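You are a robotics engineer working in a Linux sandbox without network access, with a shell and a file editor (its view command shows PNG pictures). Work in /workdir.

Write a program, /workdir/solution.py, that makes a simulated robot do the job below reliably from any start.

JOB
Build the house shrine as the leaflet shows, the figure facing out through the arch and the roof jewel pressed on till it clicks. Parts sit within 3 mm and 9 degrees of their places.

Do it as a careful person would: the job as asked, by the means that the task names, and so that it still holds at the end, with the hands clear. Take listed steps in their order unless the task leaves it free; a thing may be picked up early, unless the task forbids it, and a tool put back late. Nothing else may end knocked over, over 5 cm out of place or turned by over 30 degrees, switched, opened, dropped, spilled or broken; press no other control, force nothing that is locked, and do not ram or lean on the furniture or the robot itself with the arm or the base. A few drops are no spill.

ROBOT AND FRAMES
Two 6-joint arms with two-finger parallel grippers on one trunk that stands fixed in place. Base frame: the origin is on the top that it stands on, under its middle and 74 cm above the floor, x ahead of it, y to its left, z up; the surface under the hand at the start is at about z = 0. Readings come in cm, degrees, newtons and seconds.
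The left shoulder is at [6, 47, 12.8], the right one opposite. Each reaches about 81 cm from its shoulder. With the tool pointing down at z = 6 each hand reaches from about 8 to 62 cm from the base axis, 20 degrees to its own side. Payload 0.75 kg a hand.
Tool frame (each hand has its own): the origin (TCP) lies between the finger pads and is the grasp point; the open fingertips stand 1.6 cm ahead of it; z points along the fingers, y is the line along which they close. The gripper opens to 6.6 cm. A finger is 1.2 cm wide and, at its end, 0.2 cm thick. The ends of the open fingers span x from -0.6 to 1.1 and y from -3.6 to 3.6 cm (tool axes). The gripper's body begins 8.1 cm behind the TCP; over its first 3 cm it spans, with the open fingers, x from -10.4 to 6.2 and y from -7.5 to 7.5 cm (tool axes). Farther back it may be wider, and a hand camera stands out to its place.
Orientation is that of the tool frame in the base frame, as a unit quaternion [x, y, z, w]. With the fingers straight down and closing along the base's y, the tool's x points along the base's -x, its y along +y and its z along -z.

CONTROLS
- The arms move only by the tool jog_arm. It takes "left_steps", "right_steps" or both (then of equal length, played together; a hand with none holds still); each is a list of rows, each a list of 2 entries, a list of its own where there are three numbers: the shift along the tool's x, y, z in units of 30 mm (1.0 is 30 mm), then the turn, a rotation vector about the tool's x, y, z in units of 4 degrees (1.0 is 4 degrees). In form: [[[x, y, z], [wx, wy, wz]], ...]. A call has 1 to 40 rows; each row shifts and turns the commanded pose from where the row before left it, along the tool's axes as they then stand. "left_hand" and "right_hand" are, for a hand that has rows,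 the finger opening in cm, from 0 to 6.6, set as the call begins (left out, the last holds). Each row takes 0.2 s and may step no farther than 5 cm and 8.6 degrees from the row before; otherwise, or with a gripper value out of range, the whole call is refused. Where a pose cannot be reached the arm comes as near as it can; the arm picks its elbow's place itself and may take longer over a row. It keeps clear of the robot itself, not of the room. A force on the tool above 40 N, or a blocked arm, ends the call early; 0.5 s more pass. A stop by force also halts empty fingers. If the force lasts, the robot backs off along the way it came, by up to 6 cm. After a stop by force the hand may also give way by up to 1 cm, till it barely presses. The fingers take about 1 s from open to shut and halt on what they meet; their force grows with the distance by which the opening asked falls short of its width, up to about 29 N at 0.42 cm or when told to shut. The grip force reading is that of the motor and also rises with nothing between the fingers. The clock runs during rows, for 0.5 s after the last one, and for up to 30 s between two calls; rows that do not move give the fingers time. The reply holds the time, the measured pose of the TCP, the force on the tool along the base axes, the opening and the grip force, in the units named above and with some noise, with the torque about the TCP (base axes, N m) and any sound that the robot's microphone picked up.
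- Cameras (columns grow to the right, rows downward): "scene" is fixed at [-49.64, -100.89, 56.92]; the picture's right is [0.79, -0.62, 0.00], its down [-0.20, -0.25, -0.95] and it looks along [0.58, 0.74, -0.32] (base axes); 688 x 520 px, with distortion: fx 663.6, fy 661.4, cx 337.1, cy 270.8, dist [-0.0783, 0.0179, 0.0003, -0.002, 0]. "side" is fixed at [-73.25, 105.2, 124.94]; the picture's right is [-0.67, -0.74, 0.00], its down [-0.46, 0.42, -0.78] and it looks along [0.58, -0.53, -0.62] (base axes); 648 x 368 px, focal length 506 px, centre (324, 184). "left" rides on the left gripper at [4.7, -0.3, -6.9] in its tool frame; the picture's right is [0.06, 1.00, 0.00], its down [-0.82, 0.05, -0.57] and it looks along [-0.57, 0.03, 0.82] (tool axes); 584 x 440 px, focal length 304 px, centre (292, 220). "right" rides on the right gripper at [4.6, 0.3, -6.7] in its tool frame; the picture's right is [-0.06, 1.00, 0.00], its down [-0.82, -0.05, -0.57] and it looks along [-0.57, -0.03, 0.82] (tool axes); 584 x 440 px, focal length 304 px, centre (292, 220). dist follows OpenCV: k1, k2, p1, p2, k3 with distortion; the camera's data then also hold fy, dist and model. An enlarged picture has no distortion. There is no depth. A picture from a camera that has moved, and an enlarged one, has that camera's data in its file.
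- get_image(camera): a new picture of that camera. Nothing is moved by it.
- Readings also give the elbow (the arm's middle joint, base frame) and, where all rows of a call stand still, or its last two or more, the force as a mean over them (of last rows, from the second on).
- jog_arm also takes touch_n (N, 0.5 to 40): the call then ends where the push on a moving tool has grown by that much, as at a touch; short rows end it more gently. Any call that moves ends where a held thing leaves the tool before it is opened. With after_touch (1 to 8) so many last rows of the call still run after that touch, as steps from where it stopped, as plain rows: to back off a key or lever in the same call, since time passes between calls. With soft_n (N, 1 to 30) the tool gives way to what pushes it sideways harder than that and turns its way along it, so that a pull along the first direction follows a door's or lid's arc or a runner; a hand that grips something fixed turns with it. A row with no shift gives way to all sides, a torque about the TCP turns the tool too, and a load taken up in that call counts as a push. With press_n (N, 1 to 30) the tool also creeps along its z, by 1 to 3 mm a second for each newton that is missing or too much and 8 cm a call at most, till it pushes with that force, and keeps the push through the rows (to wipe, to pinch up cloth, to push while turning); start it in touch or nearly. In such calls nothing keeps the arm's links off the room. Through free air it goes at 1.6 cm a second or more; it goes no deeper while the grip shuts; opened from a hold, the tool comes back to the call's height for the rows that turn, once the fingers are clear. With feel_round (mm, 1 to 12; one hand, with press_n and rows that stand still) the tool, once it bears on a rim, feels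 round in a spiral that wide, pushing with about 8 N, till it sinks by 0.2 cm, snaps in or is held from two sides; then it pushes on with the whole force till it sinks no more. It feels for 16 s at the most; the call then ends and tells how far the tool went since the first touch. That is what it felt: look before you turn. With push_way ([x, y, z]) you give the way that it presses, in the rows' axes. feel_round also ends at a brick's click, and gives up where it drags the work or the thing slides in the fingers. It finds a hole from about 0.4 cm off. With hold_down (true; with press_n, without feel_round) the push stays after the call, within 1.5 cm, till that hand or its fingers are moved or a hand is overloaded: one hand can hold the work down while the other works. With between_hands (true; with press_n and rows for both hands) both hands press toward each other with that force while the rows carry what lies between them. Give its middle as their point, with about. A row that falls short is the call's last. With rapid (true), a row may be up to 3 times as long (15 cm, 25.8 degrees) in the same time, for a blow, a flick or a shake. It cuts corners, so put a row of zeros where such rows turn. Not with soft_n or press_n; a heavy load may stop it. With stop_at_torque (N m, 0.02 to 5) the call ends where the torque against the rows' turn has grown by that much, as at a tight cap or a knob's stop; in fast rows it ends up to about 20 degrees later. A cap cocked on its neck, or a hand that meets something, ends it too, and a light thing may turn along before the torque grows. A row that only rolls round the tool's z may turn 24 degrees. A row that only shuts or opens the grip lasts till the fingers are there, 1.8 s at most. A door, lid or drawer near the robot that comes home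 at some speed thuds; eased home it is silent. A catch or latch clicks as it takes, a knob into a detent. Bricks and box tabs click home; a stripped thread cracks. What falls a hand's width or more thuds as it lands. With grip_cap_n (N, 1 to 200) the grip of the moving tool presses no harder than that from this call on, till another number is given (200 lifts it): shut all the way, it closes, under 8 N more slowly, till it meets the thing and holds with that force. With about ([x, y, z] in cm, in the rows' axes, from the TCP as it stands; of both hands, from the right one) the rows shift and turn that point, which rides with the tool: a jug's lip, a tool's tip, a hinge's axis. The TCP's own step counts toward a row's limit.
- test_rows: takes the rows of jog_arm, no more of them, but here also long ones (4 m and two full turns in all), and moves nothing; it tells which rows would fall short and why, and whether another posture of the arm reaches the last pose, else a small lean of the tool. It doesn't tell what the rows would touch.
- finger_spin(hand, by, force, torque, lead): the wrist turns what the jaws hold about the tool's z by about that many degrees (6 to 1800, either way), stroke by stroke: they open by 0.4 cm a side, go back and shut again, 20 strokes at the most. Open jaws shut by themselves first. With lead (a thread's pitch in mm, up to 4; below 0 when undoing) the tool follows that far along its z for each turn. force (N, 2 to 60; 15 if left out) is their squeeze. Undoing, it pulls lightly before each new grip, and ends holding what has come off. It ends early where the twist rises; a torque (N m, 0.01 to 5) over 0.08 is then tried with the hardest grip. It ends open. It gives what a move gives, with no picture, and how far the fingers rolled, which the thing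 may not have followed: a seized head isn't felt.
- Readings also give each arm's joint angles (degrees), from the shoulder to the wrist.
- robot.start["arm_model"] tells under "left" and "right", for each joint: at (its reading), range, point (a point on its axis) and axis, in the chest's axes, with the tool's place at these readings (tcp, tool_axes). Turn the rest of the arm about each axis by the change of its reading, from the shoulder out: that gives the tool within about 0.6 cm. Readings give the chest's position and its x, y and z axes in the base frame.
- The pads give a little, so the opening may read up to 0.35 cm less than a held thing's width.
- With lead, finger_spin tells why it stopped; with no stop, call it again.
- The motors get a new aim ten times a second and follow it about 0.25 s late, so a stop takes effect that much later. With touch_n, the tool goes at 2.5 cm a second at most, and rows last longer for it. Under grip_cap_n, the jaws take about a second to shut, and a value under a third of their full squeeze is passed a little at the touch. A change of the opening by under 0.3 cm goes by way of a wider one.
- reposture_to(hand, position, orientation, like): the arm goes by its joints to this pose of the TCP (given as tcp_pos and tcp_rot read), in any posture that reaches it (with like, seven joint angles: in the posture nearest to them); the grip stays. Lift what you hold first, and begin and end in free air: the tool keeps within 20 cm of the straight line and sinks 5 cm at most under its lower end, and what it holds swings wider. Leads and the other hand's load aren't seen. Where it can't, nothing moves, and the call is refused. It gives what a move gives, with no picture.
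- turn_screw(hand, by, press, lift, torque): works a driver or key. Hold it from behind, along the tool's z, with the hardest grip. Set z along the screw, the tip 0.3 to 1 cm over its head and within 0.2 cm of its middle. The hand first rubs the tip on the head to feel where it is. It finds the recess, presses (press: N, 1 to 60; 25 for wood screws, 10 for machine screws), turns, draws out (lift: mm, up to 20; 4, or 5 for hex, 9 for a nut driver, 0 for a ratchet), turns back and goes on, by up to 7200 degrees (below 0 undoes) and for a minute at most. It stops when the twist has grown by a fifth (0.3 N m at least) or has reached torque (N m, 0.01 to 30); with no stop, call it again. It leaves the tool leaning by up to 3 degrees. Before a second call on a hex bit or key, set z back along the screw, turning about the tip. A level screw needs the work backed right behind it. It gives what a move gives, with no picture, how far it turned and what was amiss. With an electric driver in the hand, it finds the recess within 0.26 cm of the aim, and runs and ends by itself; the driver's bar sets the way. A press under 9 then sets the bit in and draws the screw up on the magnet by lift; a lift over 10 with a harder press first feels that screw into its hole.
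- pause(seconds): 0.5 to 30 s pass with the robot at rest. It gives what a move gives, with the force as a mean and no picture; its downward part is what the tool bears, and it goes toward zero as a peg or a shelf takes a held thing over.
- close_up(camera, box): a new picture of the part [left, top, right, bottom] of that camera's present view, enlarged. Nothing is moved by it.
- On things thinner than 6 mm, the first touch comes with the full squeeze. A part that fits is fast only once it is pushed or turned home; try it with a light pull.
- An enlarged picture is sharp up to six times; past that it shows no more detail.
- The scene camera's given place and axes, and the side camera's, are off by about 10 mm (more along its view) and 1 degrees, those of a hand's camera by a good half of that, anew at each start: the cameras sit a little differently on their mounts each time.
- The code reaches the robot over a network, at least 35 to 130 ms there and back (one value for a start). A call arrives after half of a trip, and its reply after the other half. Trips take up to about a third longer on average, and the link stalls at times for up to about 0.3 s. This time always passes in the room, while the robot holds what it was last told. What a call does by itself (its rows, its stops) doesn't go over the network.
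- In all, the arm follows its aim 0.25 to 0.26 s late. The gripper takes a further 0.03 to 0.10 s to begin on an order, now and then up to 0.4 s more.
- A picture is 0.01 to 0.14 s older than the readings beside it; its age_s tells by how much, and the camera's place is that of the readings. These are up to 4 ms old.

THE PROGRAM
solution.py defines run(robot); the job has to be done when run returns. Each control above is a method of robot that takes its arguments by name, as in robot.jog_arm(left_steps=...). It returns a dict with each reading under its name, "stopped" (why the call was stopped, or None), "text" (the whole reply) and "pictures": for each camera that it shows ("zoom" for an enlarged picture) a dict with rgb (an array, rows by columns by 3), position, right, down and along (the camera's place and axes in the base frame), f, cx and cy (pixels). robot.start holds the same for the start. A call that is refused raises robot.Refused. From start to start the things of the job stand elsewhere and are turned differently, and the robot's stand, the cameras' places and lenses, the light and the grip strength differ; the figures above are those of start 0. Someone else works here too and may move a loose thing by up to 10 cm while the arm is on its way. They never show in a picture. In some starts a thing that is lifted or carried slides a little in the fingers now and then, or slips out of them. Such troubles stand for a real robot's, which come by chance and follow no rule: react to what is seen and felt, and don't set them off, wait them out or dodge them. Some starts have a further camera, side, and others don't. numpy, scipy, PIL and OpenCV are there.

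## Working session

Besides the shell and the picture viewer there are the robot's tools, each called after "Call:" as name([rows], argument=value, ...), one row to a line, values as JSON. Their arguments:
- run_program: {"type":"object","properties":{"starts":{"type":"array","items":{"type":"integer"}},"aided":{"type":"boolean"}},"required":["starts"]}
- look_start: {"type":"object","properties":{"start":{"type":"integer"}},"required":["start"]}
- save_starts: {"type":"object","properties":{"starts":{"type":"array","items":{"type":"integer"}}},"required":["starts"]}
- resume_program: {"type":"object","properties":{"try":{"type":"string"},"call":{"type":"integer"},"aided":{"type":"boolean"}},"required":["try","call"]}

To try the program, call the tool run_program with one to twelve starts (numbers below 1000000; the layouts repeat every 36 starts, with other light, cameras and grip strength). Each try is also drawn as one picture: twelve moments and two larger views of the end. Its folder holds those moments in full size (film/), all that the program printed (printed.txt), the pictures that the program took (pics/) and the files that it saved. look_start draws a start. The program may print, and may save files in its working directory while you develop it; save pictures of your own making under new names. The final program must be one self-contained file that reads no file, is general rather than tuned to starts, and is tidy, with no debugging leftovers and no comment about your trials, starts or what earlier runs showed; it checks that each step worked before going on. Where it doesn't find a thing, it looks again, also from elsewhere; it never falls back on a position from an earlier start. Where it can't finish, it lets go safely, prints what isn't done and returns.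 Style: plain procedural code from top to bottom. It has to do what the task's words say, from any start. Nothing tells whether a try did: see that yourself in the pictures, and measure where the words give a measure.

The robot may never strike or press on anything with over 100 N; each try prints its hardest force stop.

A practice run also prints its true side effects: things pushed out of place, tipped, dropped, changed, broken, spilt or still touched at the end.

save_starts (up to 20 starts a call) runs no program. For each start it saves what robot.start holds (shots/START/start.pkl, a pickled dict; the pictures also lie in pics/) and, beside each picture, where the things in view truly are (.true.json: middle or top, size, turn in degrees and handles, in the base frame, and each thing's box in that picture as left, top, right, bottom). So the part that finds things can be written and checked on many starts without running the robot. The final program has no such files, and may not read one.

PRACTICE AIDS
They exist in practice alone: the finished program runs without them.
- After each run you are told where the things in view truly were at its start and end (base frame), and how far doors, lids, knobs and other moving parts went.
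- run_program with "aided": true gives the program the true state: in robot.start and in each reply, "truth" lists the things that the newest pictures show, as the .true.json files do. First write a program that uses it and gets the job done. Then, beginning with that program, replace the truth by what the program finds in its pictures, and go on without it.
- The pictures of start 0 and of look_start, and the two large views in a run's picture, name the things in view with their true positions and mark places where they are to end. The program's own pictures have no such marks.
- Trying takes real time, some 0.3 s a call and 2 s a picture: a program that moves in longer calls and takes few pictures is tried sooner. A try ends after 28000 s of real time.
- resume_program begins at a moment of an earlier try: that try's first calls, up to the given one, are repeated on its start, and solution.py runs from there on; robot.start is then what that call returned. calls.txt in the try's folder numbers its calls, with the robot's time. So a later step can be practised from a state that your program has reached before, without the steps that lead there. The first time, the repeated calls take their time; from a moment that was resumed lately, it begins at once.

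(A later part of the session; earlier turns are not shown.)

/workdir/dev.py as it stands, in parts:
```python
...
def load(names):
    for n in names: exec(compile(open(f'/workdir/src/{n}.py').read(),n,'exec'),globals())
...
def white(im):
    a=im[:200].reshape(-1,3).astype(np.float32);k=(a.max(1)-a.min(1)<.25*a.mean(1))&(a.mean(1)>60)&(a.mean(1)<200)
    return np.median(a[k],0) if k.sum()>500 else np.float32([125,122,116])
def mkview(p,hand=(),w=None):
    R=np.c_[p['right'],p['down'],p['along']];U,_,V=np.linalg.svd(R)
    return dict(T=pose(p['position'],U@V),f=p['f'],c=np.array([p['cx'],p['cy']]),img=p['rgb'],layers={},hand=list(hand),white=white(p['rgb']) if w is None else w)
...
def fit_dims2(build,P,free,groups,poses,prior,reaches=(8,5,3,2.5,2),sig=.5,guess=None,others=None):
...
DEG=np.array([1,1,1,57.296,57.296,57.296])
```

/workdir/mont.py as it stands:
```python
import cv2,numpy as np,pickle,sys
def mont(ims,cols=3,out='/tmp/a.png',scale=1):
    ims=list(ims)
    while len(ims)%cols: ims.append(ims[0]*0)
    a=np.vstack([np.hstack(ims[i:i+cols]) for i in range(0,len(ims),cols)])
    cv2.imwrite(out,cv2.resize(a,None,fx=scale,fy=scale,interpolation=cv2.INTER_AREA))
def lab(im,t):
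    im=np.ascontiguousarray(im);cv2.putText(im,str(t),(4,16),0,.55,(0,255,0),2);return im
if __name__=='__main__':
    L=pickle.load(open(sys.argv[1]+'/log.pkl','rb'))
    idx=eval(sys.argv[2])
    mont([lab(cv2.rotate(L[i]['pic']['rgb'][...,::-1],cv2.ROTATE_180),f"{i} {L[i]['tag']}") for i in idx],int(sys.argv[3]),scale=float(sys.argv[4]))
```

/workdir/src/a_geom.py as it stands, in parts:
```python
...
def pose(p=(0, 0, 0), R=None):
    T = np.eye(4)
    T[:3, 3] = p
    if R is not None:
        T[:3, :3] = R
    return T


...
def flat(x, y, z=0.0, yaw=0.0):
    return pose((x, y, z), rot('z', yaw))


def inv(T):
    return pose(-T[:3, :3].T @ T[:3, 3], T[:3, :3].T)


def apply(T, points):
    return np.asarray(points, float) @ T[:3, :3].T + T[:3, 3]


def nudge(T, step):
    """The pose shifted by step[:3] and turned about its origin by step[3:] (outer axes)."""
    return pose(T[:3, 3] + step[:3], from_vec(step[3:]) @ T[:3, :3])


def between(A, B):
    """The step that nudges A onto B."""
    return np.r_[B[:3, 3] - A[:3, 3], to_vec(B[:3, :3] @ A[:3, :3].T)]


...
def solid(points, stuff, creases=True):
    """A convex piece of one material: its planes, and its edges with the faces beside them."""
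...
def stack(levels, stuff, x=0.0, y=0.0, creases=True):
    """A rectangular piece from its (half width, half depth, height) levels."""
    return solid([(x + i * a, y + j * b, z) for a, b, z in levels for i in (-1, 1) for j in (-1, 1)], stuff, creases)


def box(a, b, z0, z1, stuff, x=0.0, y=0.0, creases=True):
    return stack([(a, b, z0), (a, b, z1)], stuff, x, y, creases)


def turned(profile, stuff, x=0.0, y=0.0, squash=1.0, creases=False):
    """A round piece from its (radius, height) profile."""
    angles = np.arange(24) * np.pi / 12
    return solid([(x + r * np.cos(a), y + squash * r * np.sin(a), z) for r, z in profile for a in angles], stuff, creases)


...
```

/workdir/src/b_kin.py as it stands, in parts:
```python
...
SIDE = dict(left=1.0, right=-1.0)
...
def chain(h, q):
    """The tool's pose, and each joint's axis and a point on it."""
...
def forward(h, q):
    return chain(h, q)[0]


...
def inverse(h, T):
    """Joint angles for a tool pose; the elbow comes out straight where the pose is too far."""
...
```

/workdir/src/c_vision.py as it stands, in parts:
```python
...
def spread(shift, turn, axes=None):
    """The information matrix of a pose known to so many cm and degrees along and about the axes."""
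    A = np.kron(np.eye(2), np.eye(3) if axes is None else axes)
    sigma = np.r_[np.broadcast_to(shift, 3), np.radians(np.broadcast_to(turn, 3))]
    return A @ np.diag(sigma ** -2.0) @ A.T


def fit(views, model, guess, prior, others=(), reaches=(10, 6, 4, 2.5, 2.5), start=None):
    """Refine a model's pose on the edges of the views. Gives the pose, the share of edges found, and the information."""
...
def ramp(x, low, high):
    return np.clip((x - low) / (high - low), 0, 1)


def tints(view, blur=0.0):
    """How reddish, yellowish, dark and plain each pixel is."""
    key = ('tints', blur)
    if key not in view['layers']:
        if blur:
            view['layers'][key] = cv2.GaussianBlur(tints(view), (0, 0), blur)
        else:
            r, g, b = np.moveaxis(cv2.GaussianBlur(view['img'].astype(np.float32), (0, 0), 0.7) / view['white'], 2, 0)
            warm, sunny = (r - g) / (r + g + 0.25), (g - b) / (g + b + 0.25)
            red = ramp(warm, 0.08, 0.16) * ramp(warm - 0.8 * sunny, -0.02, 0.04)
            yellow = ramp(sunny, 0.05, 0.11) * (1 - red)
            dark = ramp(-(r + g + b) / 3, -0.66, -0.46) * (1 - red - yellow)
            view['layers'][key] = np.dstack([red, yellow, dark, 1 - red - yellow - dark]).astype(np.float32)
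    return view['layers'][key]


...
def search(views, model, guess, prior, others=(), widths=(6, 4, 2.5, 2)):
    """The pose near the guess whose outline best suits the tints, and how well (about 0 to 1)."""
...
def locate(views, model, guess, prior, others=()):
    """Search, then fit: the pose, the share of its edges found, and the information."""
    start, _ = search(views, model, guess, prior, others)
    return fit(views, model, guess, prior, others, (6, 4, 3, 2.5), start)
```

View /tmp/a.png

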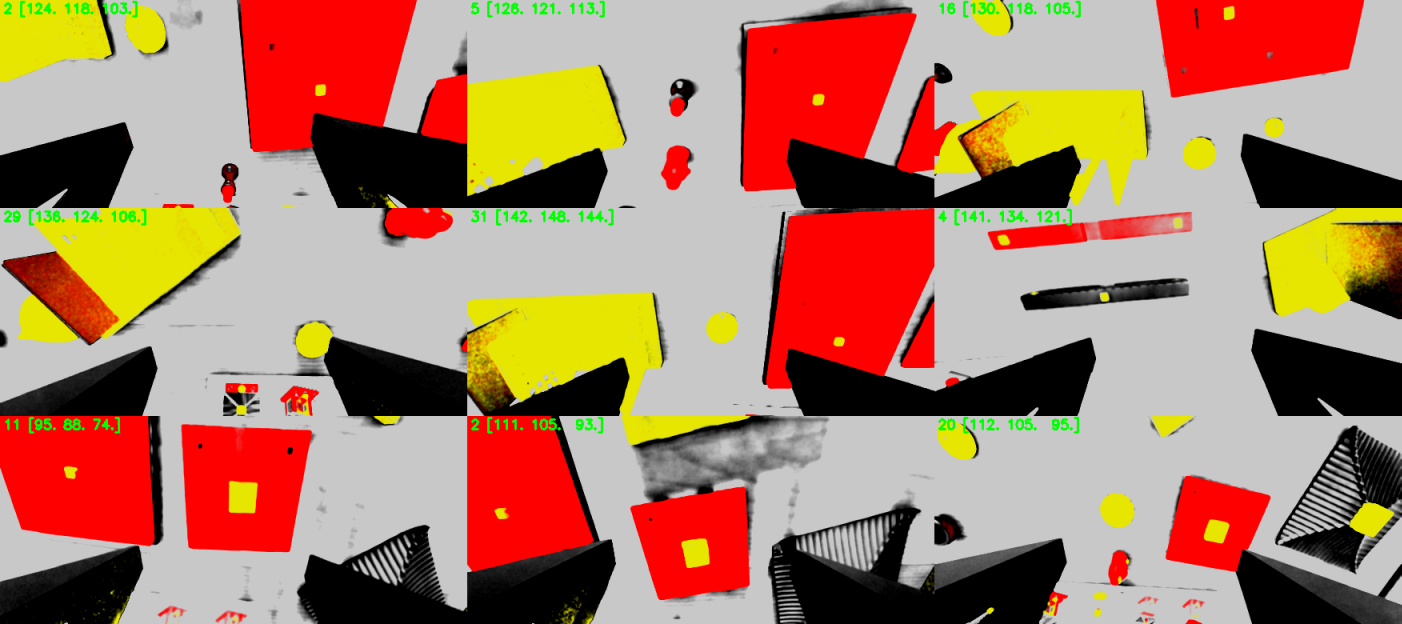

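```bash
cd /workdir; python3 - <<'E'
s=open('/workdir/src/c_vision.py').read()
s=s.replace("""            red = ramp(warm, 0.08, 0.16) * ramp(warm - 0.8 * sunny, -0.02, 0.04)
            yellow = ramp(sunny, 0.05, 0.11) * (1 - red)
""","""            lit = ramp(r, 0.36, 0.5)
            red = ramp(warm, 0.08, 0.16) * ramp(warm - 0.8 * sunny, -0.02, 0.04) * lit
            yellow = ramp(sunny, 0.05, 0.11) * (lit - red)
""")
open('/workdir/src/c_vision.py','w').write(s)
E
cat > src/d_models.py <<'E'


# ---------------------------------------------------------------- shapes of the gripper and of the kit

def fingers(gap, whole=True):
    """The fingers in the tool frame; their tapered ends alone, or with the part next to the camera."""
    pieces = []
    for s in (-1, 1):
        ends = [(x, s * (gap / 2 + y), 1.6) for x in (-0.223, 0.77) for y in (0.0, 0.165)]
        ends += [(x, s * (gap / 2 + y), -3.0) for x in (-1.787, 1.721) for y in (0.412, 2.075)]
        pieces.append(solid(ends, 'black', False))
        if whole:
            roots = [(x, s * (gap / 2 + y), z) for x0, x1, y0, y1, z in
                     ((-1.8, 1.7, 0.4, 2.1, -2.9), (-2.6, 2.45, 0.45, 2.5, -4.2), (-2.6, 2.45, 0.5, 2.9, -5.6))
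                     for x in (x0, x1) for y in (y0, y1)]
            pieces.append(solid(roots, 'black', False))
    return pieces
E
cat >> dev.py <<'E'
MOUNT0={h:pose((4.7,-0.28*s,-6.85),Rotation.from_euler('ZYZ',[176.55*s,35.1,-90],degrees=True).as_matrix()) for h,s in SIDE.items()}
def fit_mount(ls,h):
    "ls: log entries; returns camera pose in tool frame"
    T=None
    vs=[]
    for l in ls:
        v=mkview(l['pic']);v['T']=np.eye(4);v['img']=v['img'][:265];vs.append((v,l['r'][h+'_finger_gap']))
    F=[solid(apply(inv(MOUNT0[h]),p['points']),'black',False) for p in fingers(vs[0][1],False)]
    T,s,_=locate([v for v,g in vs],F,np.eye(4),spread((.4,.4,.8),.5))
    return MOUNT0[h]@inv(T),s
E
cat > /tmp/f.py <<'E'
from dev import *
import time
def build(P,view=None):
    h=P['h']
    M=[box(7.5,9.8,0,P['hp'],'black'),box(P['a'],P['b'],P['hp'],h,'red')]
    M+=[box(P['hole'],P['hole'],h-.01,h+.003,'pit',i*P['s'],P['yc']+j*P['s']) for i in(-1,1) for j in(-1,1)]
    M+=[turned([(P[r],h-.01),(P[r],h+.003)],'pit',x,P['yf']) for r,x in(('rc',-P['xc']),('rb',0),('rc',P['xc']))]
    M+=[box(P['sl'],P['sw'],h-.01,h+.003,'pit',0,P['ys'])]
    M+=[stack([(P['pg'],P['pg'],h),(P['pg'],P['pg'],P['pz']),(P['pt'],P['pt'],3.3)],'tan',0,P['yp'])]
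    return M
P=dict(h=2.2,hp=1.,a=7.1,b=9.4,hole=.53,s=4.5,yc=3,rc=1.25,rb=1.35,xc=5,yf=-6.9,sl=1.1,sw=.27,ys=5.7,pg=.45,pz=3.,pt=.33,yp=2.7)
M=build(P);out=[];t0=time.time()
for s in (0,1,15,23,29,33):
    L=pickle.load(open(f'runs/009_start{s}/log.pkl','rb'));B=pickle.load(open(f'runs/009_start{s}/L.pkl','rb'))[1]
    TB=flat(*B['centre'][:2],0,B['yaw'])
    for h in SIDE:
        ls=[l for l in L if l['h']==h and l['tag']=='cal']
        mt,sh=fit_mount(ls[:4],h);w=np.median([white(l['pic']['rgb']) for l in ls],0).astype(np.float32);shs=[]
        for l in ls:
            v=mkview(l['pic'],w=w);r=l['r'];Tr=pose(r[h+'_tcp_pos'],v['T'][:3,:3]@MOUNT0[h][:3,:3].T)
            v['T']=Tr@mt;v['hand']=[(fingers(r[h+'_finger_gap']),Tr)]
            T,q,H=locate([v],M,TB,spread(1.2,2.5));shs.append(q)
            out.append(dict(s=s,h=h,v=v,T=T,q=q,Tr=Tr,TB=TB,mt=mt,cmd=l['q'],r=r));v['layers']={}
        print(s,h,between(MOUNT0[h],mt)*DEG,round(sh,2),np.array(shs),round(time.time()-t0))
good=[o for o in out if o['q']>.7][::3]
P,_=fit_dims2(build,P,list(P),[[o['v']] for o in good],[o['T'] for o in good],spread(2,5),(4,3,2.5,2,2))
M=build(P)
for o in out:
    o['T'],o['q'],o['H']=fit([o['v']],M,o['T'],spread(2,5),reaches=(4,3,2,2));o['v']['layers']={}
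    o['true']=o['TB']@inv(o['T'])@o['Tr'];o['v']=None
pickle.dump(out,open('/tmp/cal.pkl','wb'))
E
python3 -c "exec(open('/tmp/f.py').read())"
```

```text
0 left [ 0.26  0.3  -0.42 -0.5  -0.34  0.38] 0.94 [0.92 0.95 0.98 0.93 0.9  0.98 0.95 0.94 0.93 0.88 0.95 0.99 0.93 0.99 0.89 0.99] 6
0 right [ 1.21 -0.03 -0.77  0.1   0.41  0.25] 0.92 [0.94 0.93 0.97 0.98 0.91 0.81 0.86 0.97 0.9  0.91 0.87 0.97 0.92 0.9  0.9  0.96] 11
1 left [-0.09  0.14  0.44 -0.16  0.04 -0.36] 0.99 [0.95 0.97 0.92 0.95 0.97 0.97 0.98 0.97 0.93 0.98 0.95 0.98 0.99 0.94 0.91 0.99] 18
1 right [ 0.45  0.47 -0.64  0.04  0.03  0.13] 0.92 [0.99 0.99 0.96 0.97 0.94 0.95 0.96 0.99 1.   1.   0.96 0.98 0.98 1.   1.   0.98] 24
15 left [-0.54 -0.29  0.85  0.13  0.04 -0.28] 0.97 [0.91 1.   0.98 0.97 0.96 0.96 0.87 0.99 0.96 0.99 0.99 0.94 0.98 0.96 0.96 0.98] 31
15 right [ 0.28 -0.16 -1.04  0.52  0.23  0.06] 0.86 [0.95 0.94 0.97 0.97 0.97 0.96 0.97 0.97 0.92 0.98 0.78 0.9  0.9  0.9  0.93 0.98] 36
23 left [ 0.02 -0.23 -0.68  0.02  0.28 -0.15] 0.91 [0.99 0.99 0.94 0.96 0.87 0.96 0.99 0.99 0.96 0.99 0.99 0.93 0.99 0.92 0.97 0.97] 43
23 right [ 0.48  0.28 -0.12 -0.17 -0.21  0.49] 0.98 [0.94 0.89 0.93 0.95 0.94 0.95 0.99 0.93 0.99 0.9  0.97 0.89 0.98 0.82 0.95 0.92] 49
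29 left [-0.6   0.07  0.41 -0.32 -0.24  0.36] 0.98 [0.96 0.97 0.97 0.99 0.88 0.95 0.99 0.92 0.96 0.92 0.99 0.96 0.91 0.99 0.98 0.94] 55
29 right [ 0.05 -0.2   0.22  0.3  -0.53 -0.12] 0.98 [0.97 0.96 0.99 0.97 0.92 0.83 0.89 0.93 0.99 0.93 0.94 0.96 0.98 0.93 0.92 0.99] 61
33 left [-0.83 -0.24  0.41  0.2  -0.42 -0.11] 0.99 [0.99 0.98 0.97 0.95 0.91 0.87 0.95 0.96 0.98 0.98 0.95 0.95 0.99 0.97 0.86 0.97] 66
33 right [-0.28 -0.12 -0.01  0.17  0.09  0.28] 0.98 [1.   0.98 0.99 1.   1.   0.95 0.99 1.   0.98 0.99 0.81 0.99 1.   0.97 0.92 0.99] 72
h=2.291(0.020) hp=1.061(0.022) a=7.099(0.004) b=9.394(0.005) hole=0.526(0.003) s=4.494(0.004) yc=2.997(0.006) rc=1.253(0.004) rb=1.354(0.005) xc=4.992(0.006) yf=-6.891(0.006) sl=1.029(0.011) sw=0.280(0.006) ys=5.693(0.007) pg=0.473(0.014) pz=2.936(0.296) pt=0.408(0.009) yp=2.683(0.012) [0.94, 0.95, 0.96, 0.93, 0.93, 1.0, 0.98, 0.82, 0.9, 0.97, 0.9, 0.97, 0.97, 0.97, 0.96, 0.94, 1.0, 0.98, 0.98, 1.0, 0.99, 0.98, 0.97, 0.97, 0.96, 0.95, 0.96, 0.95, 0.97, 0.98, 0.83, 0.9, 0.99, 0.96, 0.99, 0.99, 1.0, 0.98, 0.94, 0.94, 0.99, 0.89, 0.97, 0.98, 0.9, 0.93, 1.0, 1.0, 0.98, 0.98, 0.9, 0.94, 0.99, 0.99, 0.97, 0.88, 0.99, 0.97, 0.86, 0.99, 1.0, 1.0, 0.82, 0.98]
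```

```bash
cd /workdir
cat > /tmp/g.py <<'E'
from dev import *
out=pickle.load(open('/tmp/cal.pkl','rb'))
for s in (0,15):
  for h in SIDE:
    O=[o for o in out if o['s']==s and o['h']==h]
    print(s,h)
    for o in O[:(16 if s==0 and h=='left' else 5)]:
        q=inverse(h,o['Tr']);print(np.round(q),'dq',inverse(h,o['true'])-q,'d',between(o['Tr'],o['true'])*DEG)
for s in (0,1,15,23,29,33):
  for h in SIDE:
    O=[o for o in out if o['s']==s and o['h']==h]
    d=np.array([inverse(h,o['true'])-inverse(h,o['Tr']) for o in O]);e=np.array([between(o['Tr'],o['true'])*DEG for o in O]);print(s,h,np.median(d,0),d.std(0),e.mean(0),e.std(0))
E
python3 -c "exec(open('/tmp/g.py').read())"
```

```text
0 left
[ 68.  39.  32.  13. 121.  57.] dq [ 1.27  0.28 -0.27 -4.14 -0.07  2.71] d [ 0.19 -0.06 -0.34  1.96 -4.04  2.73]
[ 66.  19.  60.  18. 104.  76.] dq [ 1.2   0.16  0.13 -4.26 -0.34  2.36] d [ 0.46  0.1  -0.58  2.26 -3.69  1.98]
[ 61.  28.  44.   9. 116. -61.] dq [ 1.38  1.38 -2.03 -4.25  1.36  2.81] d [ 0.32 -0.07 -0.27  3.03 -3.52  2.53]
[ 66.  10.  79.  12.  84. 134.] dq [ 1.43  0.66 -0.56 -4.6   0.18  2.62] d [ 0.51  0.05 -0.46  2.32 -3.69  1.16]
[ 72.  11.  72.  -4.  96. -61.] dq [ 1.06  0.91 -1.05 -4.11  0.72  2.22] d [ 0.69 -0.06  0.02  1.52 -3.75  1.75]
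[ 58. -11.  98.  15.  86. -11.] dq [ 1.38  0.37  0.1  -4.21 -0.18  2.39] d [ 0.56  0.32 -0.59  2.76 -2.94  1.14]
[ 68.   2.  83.   3.  86. -84.] dq [ 1.1   0.89 -0.76 -4.17  0.58  2.28] d [ 0.71  0.05 -0.24  2.11 -3.26  1.5 ]
[  68.   15.   74.    3.   85. -125.] dq [ 1.33  0.78 -0.86 -4.44  0.64  2.47] d [ 0.52  0.02 -0.17  2.07 -3.71  1.18]
[ 69.  12.  64.   9.  95. 154.] dq [ 1.14  0.5  -0.33 -4.41  0.08  2.43] d [ 0.66  0.05 -0.37  1.85 -3.44  2.34]
[ 60.  12.  59.  14. 111.  -4.] dq [ 1.28  0.3   0.12 -4.15 -0.17  2.62] d [ 0.45  0.09 -0.52  2.6  -3.18  2.64]
[ 63.  27.  54.  22. 109.  70.] dq [ 1.43  0.27 -0.12 -4.38 -0.2   2.62] d [ 0.23  0.04 -0.66  2.83 -3.92  1.78]
[77. 20. 64.  2. 99. 58.] dq [ 1.22  0.12  0.08 -4.28 -0.3   2.39] d [ 0.53  0.01 -0.12  0.83 -4.32  1.57]
[ 60.  28.  46.  25. 110. 106.] dq [ 1.44  0.46 -0.41 -4.5   0.    2.67] d [ 0.24 -0.04 -0.74  3.13 -3.46  2.28]
[ 65.  22.  64.  14.  95. 143.] dq [ 1.46  0.87 -1.01 -4.61  0.54  2.69] d [ 0.43  0.01 -0.49  2.75 -3.87  1.4 ]
[ 62.  -4.  85.   4.  94. -48.] dq [ 1.28  0.51 -0.23 -4.24  0.22  2.51] d [ 0.66  0.22 -0.25  2.36 -3.26  1.86]
[ 79.  -0.  91. -10.  80. -58.] dq [ 0.91  0.65 -0.59 -3.96  0.34  2.03] d [ 0.76 -0.13  0.16  0.66 -3.59  1.06]
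0 right
[ 66.   2.  89.  19.  70. 106.] dq [ 0.57 -0.65  0.78  0.14 -2.    0.74] d [-0.27  0.36  0.23  1.56 -0.27 -0.75]
[  79.    5.   86.   -9.   67. -124.] dq [ 0.25 -0.67  0.75  0.67 -2.06  0.48] d [-0.4   0.38  0.29  2.15  0.47  0.12]
[ 68. -15. 112.   6.  60. -42.] dq [ 0.28 -0.88  0.94  0.59 -2.14  0.32] d [-0.23  0.28  0.25  2.15 -0.1  -0.28]
[ 79.  20.  64.  -6.  88. -82.] dq [ 0.35 -0.89  1.19  0.51 -2.33  0.69] d [-0.4   0.41  0.18  2.16  0.18 -0.07]
[ 64.  16.  72.  18.  80. 164.] dq [ 0.35 -0.41  0.57  0.43 -1.77  0.52] d [-0.22  0.46  0.18  1.48 -0.11 -0.66]
15 left
[ 59.  18.  59.  18. 107.  70.] dq [-0.85  0.02  0.28  1.83  0.8  -2.9 ] d [-0.08  0.29  0.05 -0.89  1.77 -2.55]
[  81.    3.   96.  -20.   70. -123.] dq [-0.98  0.29  0.05  1.71  0.95 -2.82] d [ 0.13  0.48 -0.48  1.91  1.42 -1.07]
[80.  3. 77. -5. 93. 82.] dq [-0.7   0.42 -0.23  1.76  1.19 -2.73] d [-0.17  0.23 -0.25  1.31  1.72 -2.21]
[ 55.  32.  37.   8. 120. -68.] dq [-0.8   0.59 -0.75  1.6   1.57 -2.85] d [ 0.01  0.34  0.01 -0.3   2.16 -2.76]
[ 71.   5.  73.   2.  91. 129.] dq [-0.75 -0.06  0.56  1.68  0.5  -2.8 ] d [-0.14  0.28 -0.28  0.42  1.34 -2.37]
15 right
[ 64.  14.  76.   9.  82. -21.] dq [-2.25 -0.68  0.73  4.48  1.29 -1.53] d [-0.07 -0.69  0.37  1.07  4.27 -0.5 ]
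[ 61.  13.  77.  20.  74. 102.] dq [-2.23 -0.4   0.36  4.74  1.63 -1.52] d [ 0.05 -0.54  0.59  1.39  4.22 -0.25]
[  73.   13.   77.   -6.   68. -131.] dq [-2.56 -0.65  0.63  5.22  0.96 -1.87] d [ 0.29 -0.81 -0.08  0.45  4.63 -0.85]
[ 61.  -8. 104.   9.  61. -51.] dq [-2.77 -0.55  0.6   5.16  1.3  -2.33] d [-0.   -0.61  0.13  1.37  4.15 -0.97]
[  87.   30.   43.  -23.   92. -153.] dq [-1.78 -2.18  3.37  4.25 -0.53 -0.26] d [ 0.21 -1.   -0.41 -0.55  3.99 -0.15]
0 left [ 1.28  0.51 -0.37 -4.26  0.13  2.49] [0.15 0.33 0.55 0.18 0.45 0.2 ] [ 0.5   0.04 -0.35  2.19 -3.6   1.81] [0.17 0.11 0.24 0.69 0.34 0.55]
0 right [ 0.35 -0.96  1.55  0.32 -2.4   0.68] [0.17 0.3  0.61 0.21 0.36 0.33] [-0.32  0.38  0.11  1.74 -0.24 -0.56] [0.15 0.05 0.12 0.41 0.33 0.41]
1 left [ 0.31 -0.79  1.43  1.02 -2.45  1.88] [0.18 0.55 1.05 0.24 0.63 0.38] [-0.49 -0.52 -0.09 -1.89  0.63  1.62] [0.13 0.06 0.07 0.23 0.24 0.24]
1 right [ 1.76  1.19 -0.6  -4.31 -0.44  0.22] [0.25 0.73 1.14 0.26 0.73 0.44] [ 0.08  0.48 -0.69 -1.55 -3.84  0.92] [0.1  0.17 0.27 0.53 0.39 0.54]
15 left [-0.89  0.09  0.26  1.81  0.79 -2.88] [0.2  0.23 0.42 0.18 0.29 0.22] [-0.05  0.33 -0.17  0.1   1.82 -2.23] [0.09 0.09 0.16 0.93 0.3  0.42]
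15 right [-2.2  -0.5   0.61  4.54  1.3  -1.32] [0.24 0.66 1.07 0.34 0.73 0.44] [ 0.13 -0.74  0.37  1.09  4.13 -0.02] [0.11 0.15 0.36 0.94 0.46 0.52]
23 left [ 1.09  0.62  0.11 -2.64 -0.33  1.3 ] [0.13 0.31 0.6  0.2  0.4  0.12] [ 0.09 -0.19 -0.56  1.4  -2.    0.72] [0.08 0.07 0.12 0.51 0.32 0.33]
23 right [ 1.27  0.62 -0.24 -2.97 -0.49  0.62] [0.19 0.46 0.67 0.27 0.44 0.29] [ 0.06  0.31 -0.47 -1.32 -2.4   0.3 ] [0.11 0.13 0.22 0.58 0.47 0.36]
29 left [ 1.74  1.54 -1.44 -5.49  0.67 -0.59] [0.31 0.43 0.86 0.3  0.48 0.3 ] [ 0.61 -0.23 -0.61  2.7  -4.69 -1.52] [0.24 0.21 0.36 0.59 0.45 0.83]
29 right [-0.25  1.11 -1.2  -0.66  2.23 -3.29] [0.24 0.87 1.69 0.24 0.92 0.62] [ 0.35 -0.38 -0.39 -1.74 -0.38  3.2 ] [0.13 0.08 0.08 0.69 0.44 0.44]
33 left [ 0.9  -1.24  1.97 -0.11 -3.25  5.01] [0.2  0.7  1.26 0.26 0.75 0.3 ] [-0.51 -0.74  0.05 -2.6  -0.5   3.96] [0.17 0.13 0.08 0.82 0.3  0.53]
33 right [-2.24  0.17 -0.35  3.85  2.36 -1.24] [0.22 0.56 0.81 0.24 0.66 0.35] [ 0.27 -0.87  0.12  0.29  3.94 -0.34] [0.12 0.21 0.31 0.75 0.25 0.66]
```

```bash
cd /workdir; cat > /tmp/g.py <<'E'
from dev import *
from scipy.optimize import least_squares
out=pickle.load(open('/tmp/cal.pkl','rb'))
def grav(h,q):
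    T,ax,pt=chain(h,q)
    ms=[(0.8,(pt[1]+pt[2])/2,2),(0.85,(pt[2]+pt[3])/2,3),(0.9,pt[3]+T[:3,2]*8,5)]
    return np.array([sum(m*9.81*ax[j]@np.cross(c-pt[j],[0,0,-1])/100 for m,c,k in ms if j<k) for j in range(6)])
for s in (0,1,15,23,29,33):
  O=[o for o in out if o['s']==s and o['q']>.8]
  prev={}
  for o in O:
    o['qr']=inverse(o['h'],o['Tr']);o['g']=grav(o['h'],o['qr']);o['dir']=np.sign(o['cmd']-prev.get(o['h'],o['cmd']));prev[o['h']]=o['cmd']
    o['C']=inv(o['T'])@o['Tr']@o['mt']
  for mode in (0,1,2):
    def pred(x,o):
        y=x[3+27*(o['h']=='right'):][:27]
        q=o['qr']+y[:6]+(mode>0)*y[12:18]*o['g']+(mode>1)*y[18:24]*o['dir']
        C=nudge(forward(o['h'],q),np.r_[y[24:27],0,0,0])@nudge(o['mt'],y[6:12]/DEG)
        return C,nudge(o['TB'],np.array([x[0],x[1],0,0,0,x[2]/57.3]))
    def err(x,o):
        C,B=pred(x,o);return between(B,C@inv(o['C']))
    def res(x):
        r=[err(x,o)*DEG/[.05,.05,.08,.2,.2,.1] for o in O]
        sg=np.r_[np.full(6,5),.1,.1,.1,.3,.3,.3,np.full(6,.5),np.full(6,.3),.1,.1,.1]
        return np.r_[np.ravel(r),x[:3]/[.05,.05,.3],x[3:]/np.r_[sg,sg]]
    x=least_squares(res,np.zeros(57)).x
    e=np.array([err(x,o)*DEG for o in O])
    print(s,mode,'res',e.std(0)*[10,10,10,1,1,1])
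    if mode==2:
        for k in(3,30): print('   off',x[k:k+6],'mt',x[k+6:k+12],'sag',x[k+13:k+17],'bl',x[k+18:k+24],x[k+24:k+27])
print(O[0]['g'],O[0]['qr'])
E
python3 -c "exec(open('/tmp/g.py').read())"
```

```text
0 0 res [0.19 0.24 0.39 0.09 0.08 0.05]
0 1 res [0.2  0.22 0.33 0.1  0.08 0.05]
0 2 res [0.2  0.22 0.32 0.1  0.09 0.04]
   off [ 1.33  0.54  0.9  -4.43  0.03  2.51] mt [ 0.04  0.03  0.02  0.28 -0.07 -0.03] sag [-0.05 -0.22 -0.21  0.09] bl [ 0.   -0.01 -0.   -0.01 -0.   -0.03] [ 0.04 -0.09  0.03]
   off [ 0.62 -0.42  0.73  0.19 -1.75  0.9 ] mt [ 0.1   0.02  0.05  0.02 -0.21 -0.01] sag [-0.   -0.13  0.2   0.02] bl [-0.    0.02  0.01 -0.01  0.01 -0.02] [-0.02 -0.12 -0.15]
1 0 res [0.24 0.44 0.49 0.12 0.14 0.04]
1 1 res [0.27 0.42 0.47 0.12 0.14 0.04]
1 2 res [0.23 0.42 0.46 0.12 0.14 0.04]
   off [ 0.16 -0.5  -0.01  1.12 -1.65  2.35] mt [ 0.02  0.03  0.11  0.28 -0.04 -0.03] sag [ 0.05  0.03  0.18 -0.16] bl [ 0.    0.01  0.01  0.01 -0.    0.03] [-0.15  0.08 -0.14]
   off [ 1.16  0.81 -0.2  -3.97 -0.8  -0.79] mt [ 0.06  0.02  0.05  0.08 -0.16 -0.02] sag [-0.01  0.06 -0.35  0.1 ] bl [-0.02 -0.    0.01 -0.03  0.04  0.01] [-0.14  0.16  0.04]
15 0 res [0.23 0.29 0.39 0.16 0.16 0.05]
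15 1 res [0.22 0.28 0.4  0.15 0.16 0.05]
15 2 res [0.23 0.27 0.4  0.14 0.16 0.05]
   off [-0.84  0.09 -0.43  1.89  1.07 -3.38] mt [ 0.06  0.04  0.02  0.09  0.01 -0.02] sag [ 0.02  0.11  0.05 -0.15] bl [ 0.    0.01 -0.    0.01  0.01 -0.01] [ 0.08  0.07 -0.05]
   off [-1.69 -0.42  0.01  4.29  1.54 -0.26] mt [ 0.06  0.03 -0.01  0.1   0.01 -0.03] sag [ 0.01 -0.01 -0.01 -0.22] bl [-0.02  0.    0.01 -0.    0.01 -0.  ] [ 0.09 -0.19 -0.16]
23 0 res [0.26 0.28 0.47 0.12 0.12 0.05]
23 1 res [0.27 0.27 0.45 0.12 0.12 0.05]
23 2 res [0.28 0.26 0.45 0.12 0.12 0.05]
   off [ 0.85  0.74  0.26 -2.57 -0.15  1.31] mt [ 0.05  0.01  0.06  0.18 -0.06 -0.01] sag [-0.02 -0.08 -0.14  0.1 ] bl [ 0.   -0.02 -0.02  0.02 -0.01 -0.02] [-0.06 -0.08 -0.04]
   off [ 0.85  0.71 -0.49 -2.73 -0.43  0.04] mt [ 0.06  0.04  0.07  0.12 -0.16 -0.03] sag [-0.02  0.09 -0.21  0.14] bl [-0.01  0.01 -0.   -0.   -0.01  0.02] [-0.08  0.12 -0.  ]
29 0 res [0.23 0.17 0.39 0.11 0.2  0.06]
29 1 res [0.21 0.14 0.26 0.13 0.2  0.06]
29 2 res [0.2  0.15 0.26 0.12 0.19 0.06]
   off [ 1.87  1.68 -0.58 -5.56  0.61 -0.82] mt [ 0.02 -0.07  0.05  0.04  0.08  0.05] sag [-0.07 -0.09 -0.08  0.15] bl [ 0.   -0.   -0.    0.03 -0.01  0.03] [ 0.07 -0.13 -0.01]
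   off [-0.11  0.77 -1.15 -0.77  2.01 -2.82] mt [ 0.07 -0.03  0.05 -0.23 -0.12  0.02] sag [-0.01  0.13  0.02 -0.03] bl [-0.01 -0.    0.01 -0.01  0.01  0.01] [ 0.1   0.09 -0.01]
33 0 res [0.21 0.3  0.36 0.14 0.11 0.06]
33 1 res [0.23 0.28 0.36 0.13 0.11 0.06]
33 2 res [0.24 0.27 0.36 0.13 0.11 0.05]
   off [ 1.   -0.4   0.92  0.   -2.4   4.19] mt [ 0.07  0.02  0.01  0.25  0.05 -0.03] sag [ 0.02 -0.18  0.37 -0.13] bl [0.01 0.03 0.   0.01 0.01 0.05] [-0.07  0.25 -0.12]
   off [-1.76 -0.13 -0.44  3.52  2.26  0.01] mt [ 0.05 -0.04  0.05 -0.26 -0.01  0.03] sag [-0.01  0.05 -0.09 -0.23] bl [ 0.01 -0.01  0.    0.01  0.01 -0.02] [ 0.14 -0.09 -0.1 ]
[0.   6.77 4.09 0.19 0.18 0.  ] [  71.13   13.41   80.1   -16.68   70.78 -134.6 ]
```

```bash
cd /workdir; ls; wc -l src/*.py dev.py; ls runs
```

```text
dev.py
exp
mont.py
pics
runs
shots
solution.py
src
start0
tools_truth.py
  107 src/a_geom.py
   67 src/b_kin.py
  225 src/c_vision.py
   17 src/d_models.py
   96 dev.py
  512 total
003_start0
004_start0
005_start0
006_start0
006_start5
007_start0
008_start0
009_start0
009_start1
009_start15
009_start23
009_start29
009_start33
```

```bash
cd /workdir; cat src/a_geom.py src/b_kin.py
```

```text
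import numpy as np
import cv2
from scipy.spatial import ConvexHull
from scipy.spatial.transform import Rotation


# ---------------------------------------------------------------- poses (4x4, cm)

def pose(p=(0, 0, 0), R=None):
    T = np.eye(4)
    T[:3, 3] = p
    if R is not None:
        T[:3, :3] = R
    return T


def rot(axis, degrees):
    return Rotation.from_euler(axis, degrees, degrees=True).as_matrix()


def from_vec(v):
    return cv2.Rodrigues(np.asarray(v, float))[0]


def to_vec(R):
    return Rotation.from_matrix(R).as_rotvec()


def flat(x, y, z=0.0, yaw=0.0):
    return pose((x, y, z), rot('z', yaw))


def inv(T):
    return pose(-T[:3, :3].T @ T[:3, 3], T[:3, :3].T)


def apply(T, points):
    return np.asarray(points, float) @ T[:3, :3].T + T[:3, 3]


def nudge(T, step):
    """The pose shifted by step[:3] and turned about its origin by step[3:] (outer axes)."""
    return pose(T[:3, 3] + step[:3], from_vec(step[3:]) @ T[:3, :3])


def between(A, B):
    """The step that nudges A onto B."""
    return np.r_[B[:3, 3] - A[:3, 3], to_vec(B[:3, :3] @ A[:3, :3].T)]


def yaw_of(T):
    return np.degrees(np.arctan2(T[1, 0] - T[0, 1], T[0, 0] + T[1, 1]))


def lean_of(T):
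    return np.degrees(np.arccos(np.clip(T[2, 2], -1, 1)))


def wrap(degrees, period=360.0):
    return (degrees + period / 2) % period - period / 2


def unit(v):
    v = np.asarray(v, float)
    return v / (np.linalg.norm(v, axis=-1, keepdims=True) + 1e-12)


def norm(v):
    return float(np.linalg.norm(v))


# ---------------------------------------------------------------- convex solids

def solid(points, stuff, creases=True):
    """A convex piece of one material: its planes, and its edges with the faces beside them."""
    points = np.asarray(points, float)
    hull = ConvexHull(points)
    planes, face = np.unique(np.round(hull.equations, 5) + 0.0, axis=0, return_inverse=True)
    face = face.ravel()
    edges = []
    for i, triangle in enumerate(hull.simplices):
        for k, j in enumerate(hull.neighbors[i]):
            if i < j and planes[face[i], :3] @ planes[face[j], :3] < 0.9999:
                edges.append((triangle[(k + 1) % 3], triangle[(k + 2) % 3], face[i], face[j]))
    edges = np.array(edges)
    bend = np.sum(planes[edges[:, 2], :3] * planes[edges[:, 3], :3], axis=1)
    return dict(points=points, planes=planes, edges=edges, stuff=stuff, sharp=(bend < 0.6) & creases)


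def stack(levels, stuff, x=0.0, y=0.0, creases=True):
    """A rectangular piece from its (half width, half depth, height) levels."""
    return solid([(x + i * a, y + j * b, z) for a, b, z in levels for i in (-1, 1) for j in (-1, 1)], stuff, creases)


def box(a, b, z0, z1, stuff, x=0.0, y=0.0, creases=True):
    return stack([(a, b, z0), (a, b, z1)], stuff, x, y, creases)


def turned(profile, stuff, x=0.0, y=0.0, squash=1.0, creases=False):
    """A round piece from its (radius, height) profile."""
    angles = np.arange(24) * np.pi / 12
    return solid([(x + r * np.cos(a), y + squash * r * np.sin(a), z) for r, z in profile for a in angles], stuff, creases)


def sheet(outline, half, stuff):
    """A plate in the x-z plane from the right half of its outline."""
    return solid([(i * x, j * half, z) for x, z in outline for i in (-1, 1) for j in (-1, 1)], stuff)


# ---------------------------------------------------------------- arm kinematics (degrees)

SIDE = dict(left=1.0, right=-1.0)
SHOULDER = {h: np.array([6.0, 47.0 * s, 12.8]) for h, s in SIDE.items()}
UPPER, CRANK, FORE, HAND = 30.0, 5.955, 30.0, 19.98
JOINTS = [0, 1, 3, 4, 5, 6]
LOWEST = np.array([-170, -95, 26, -170, 12, -171.0])
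HIGHEST = np.array([170, 66, 165, 170, 122, 171.0])


def turn_y(a):
    c, s = np.cos(a), np.sin(a)
    return np.array([[c, 0, s], [0, 1, 0], [-s, 0, c]])


def turn_z(a):
    c, s = np.cos(a), np.sin(a)
    return np.array([[c, -s, 0], [s, c, 0], [0, 0, 1]])


def chain(h, q):
    """The tool's pose, and each joint's axis and a point on it."""
    a, sign = np.radians(q), -SIDE[h]
    R0 = turn_z(sign * a[0])
    R1 = R0 @ turn_y(a[1])
    R2 = R1 @ turn_y(a[2])
    R3 = R2 @ turn_z(sign * a[3])
    R4 = R3 @ turn_y(a[4])
    elbow = SHOULDER[h] + R1 @ (CRANK, 0, UPPER)
    wrist = elbow + R2[:, 2] * FORE
    axes = np.array([sign * R0[:, 2], R0[:, 1], R0[:, 1], sign * R2[:, 2], R3[:, 1], sign * R4[:, 2]])
    points = np.array([SHOULDER[h], SHOULDER[h], elbow, wrist, wrist, wrist])
    return pose(wrist + R4[:, 2] * HAND, R4 @ turn_z(sign * a[5])), axes, points


def forward(h, q):
    return chain(h, q)[0]


def jacobian(h, q):
    """The tool's shift (cm) and turn (radians) for one degree of each joint."""
    T, axes, points = chain(h, q)
    return np.radians(np.vstack([np.cross(axes, T[:3, 3] - points).T, axes.T]))


def inverse(h, T):
    """Joint angles for a tool pose; the elbow comes out straight where the pose is too far."""
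    w, sign = T[:3, 3] - HAND * T[:3, 2] - SHOULDER[h], -SIDE[h]
    upper = np.hypot(UPPER, CRANK)
    bend = np.arccos(np.clip((w @ w - upper ** 2 - FORE ** 2) / (2 * upper * FORE), -1, 1))
    lift = np.arctan2(np.hypot(w[0], w[1]), w[2]) - np.arctan2(FORE * np.sin(bend), upper + FORE * np.cos(bend))
    waist, crank = np.arctan2(w[1], w[0]), np.arctan2(CRANK, UPPER)
    R = (turn_z(waist) @ turn_y(lift + bend)).T @ T[:3, :3]
    return np.degrees([sign * waist, lift - crank, bend + crank, sign * np.arctan2(R[1, 2], R[0, 2]),
                       np.arccos(np.clip(R[2, 2], -1, 1)), sign * np.arctan2(R[2, 1], -R[2, 0])])


def slack(q):
    """Degrees to the nearest end of the joint ranges that the program uses."""
    return float(np.min(np.minimum(q - LOWEST, HIGHEST - q)))


def aim(yaw, tilt=0.0):
    """Fingers down, the camera facing yaw; tilt swings the fingertips that way."""
    return turn_z(np.radians(yaw)) @ turn_y(np.radians(180.0 - tilt))
```

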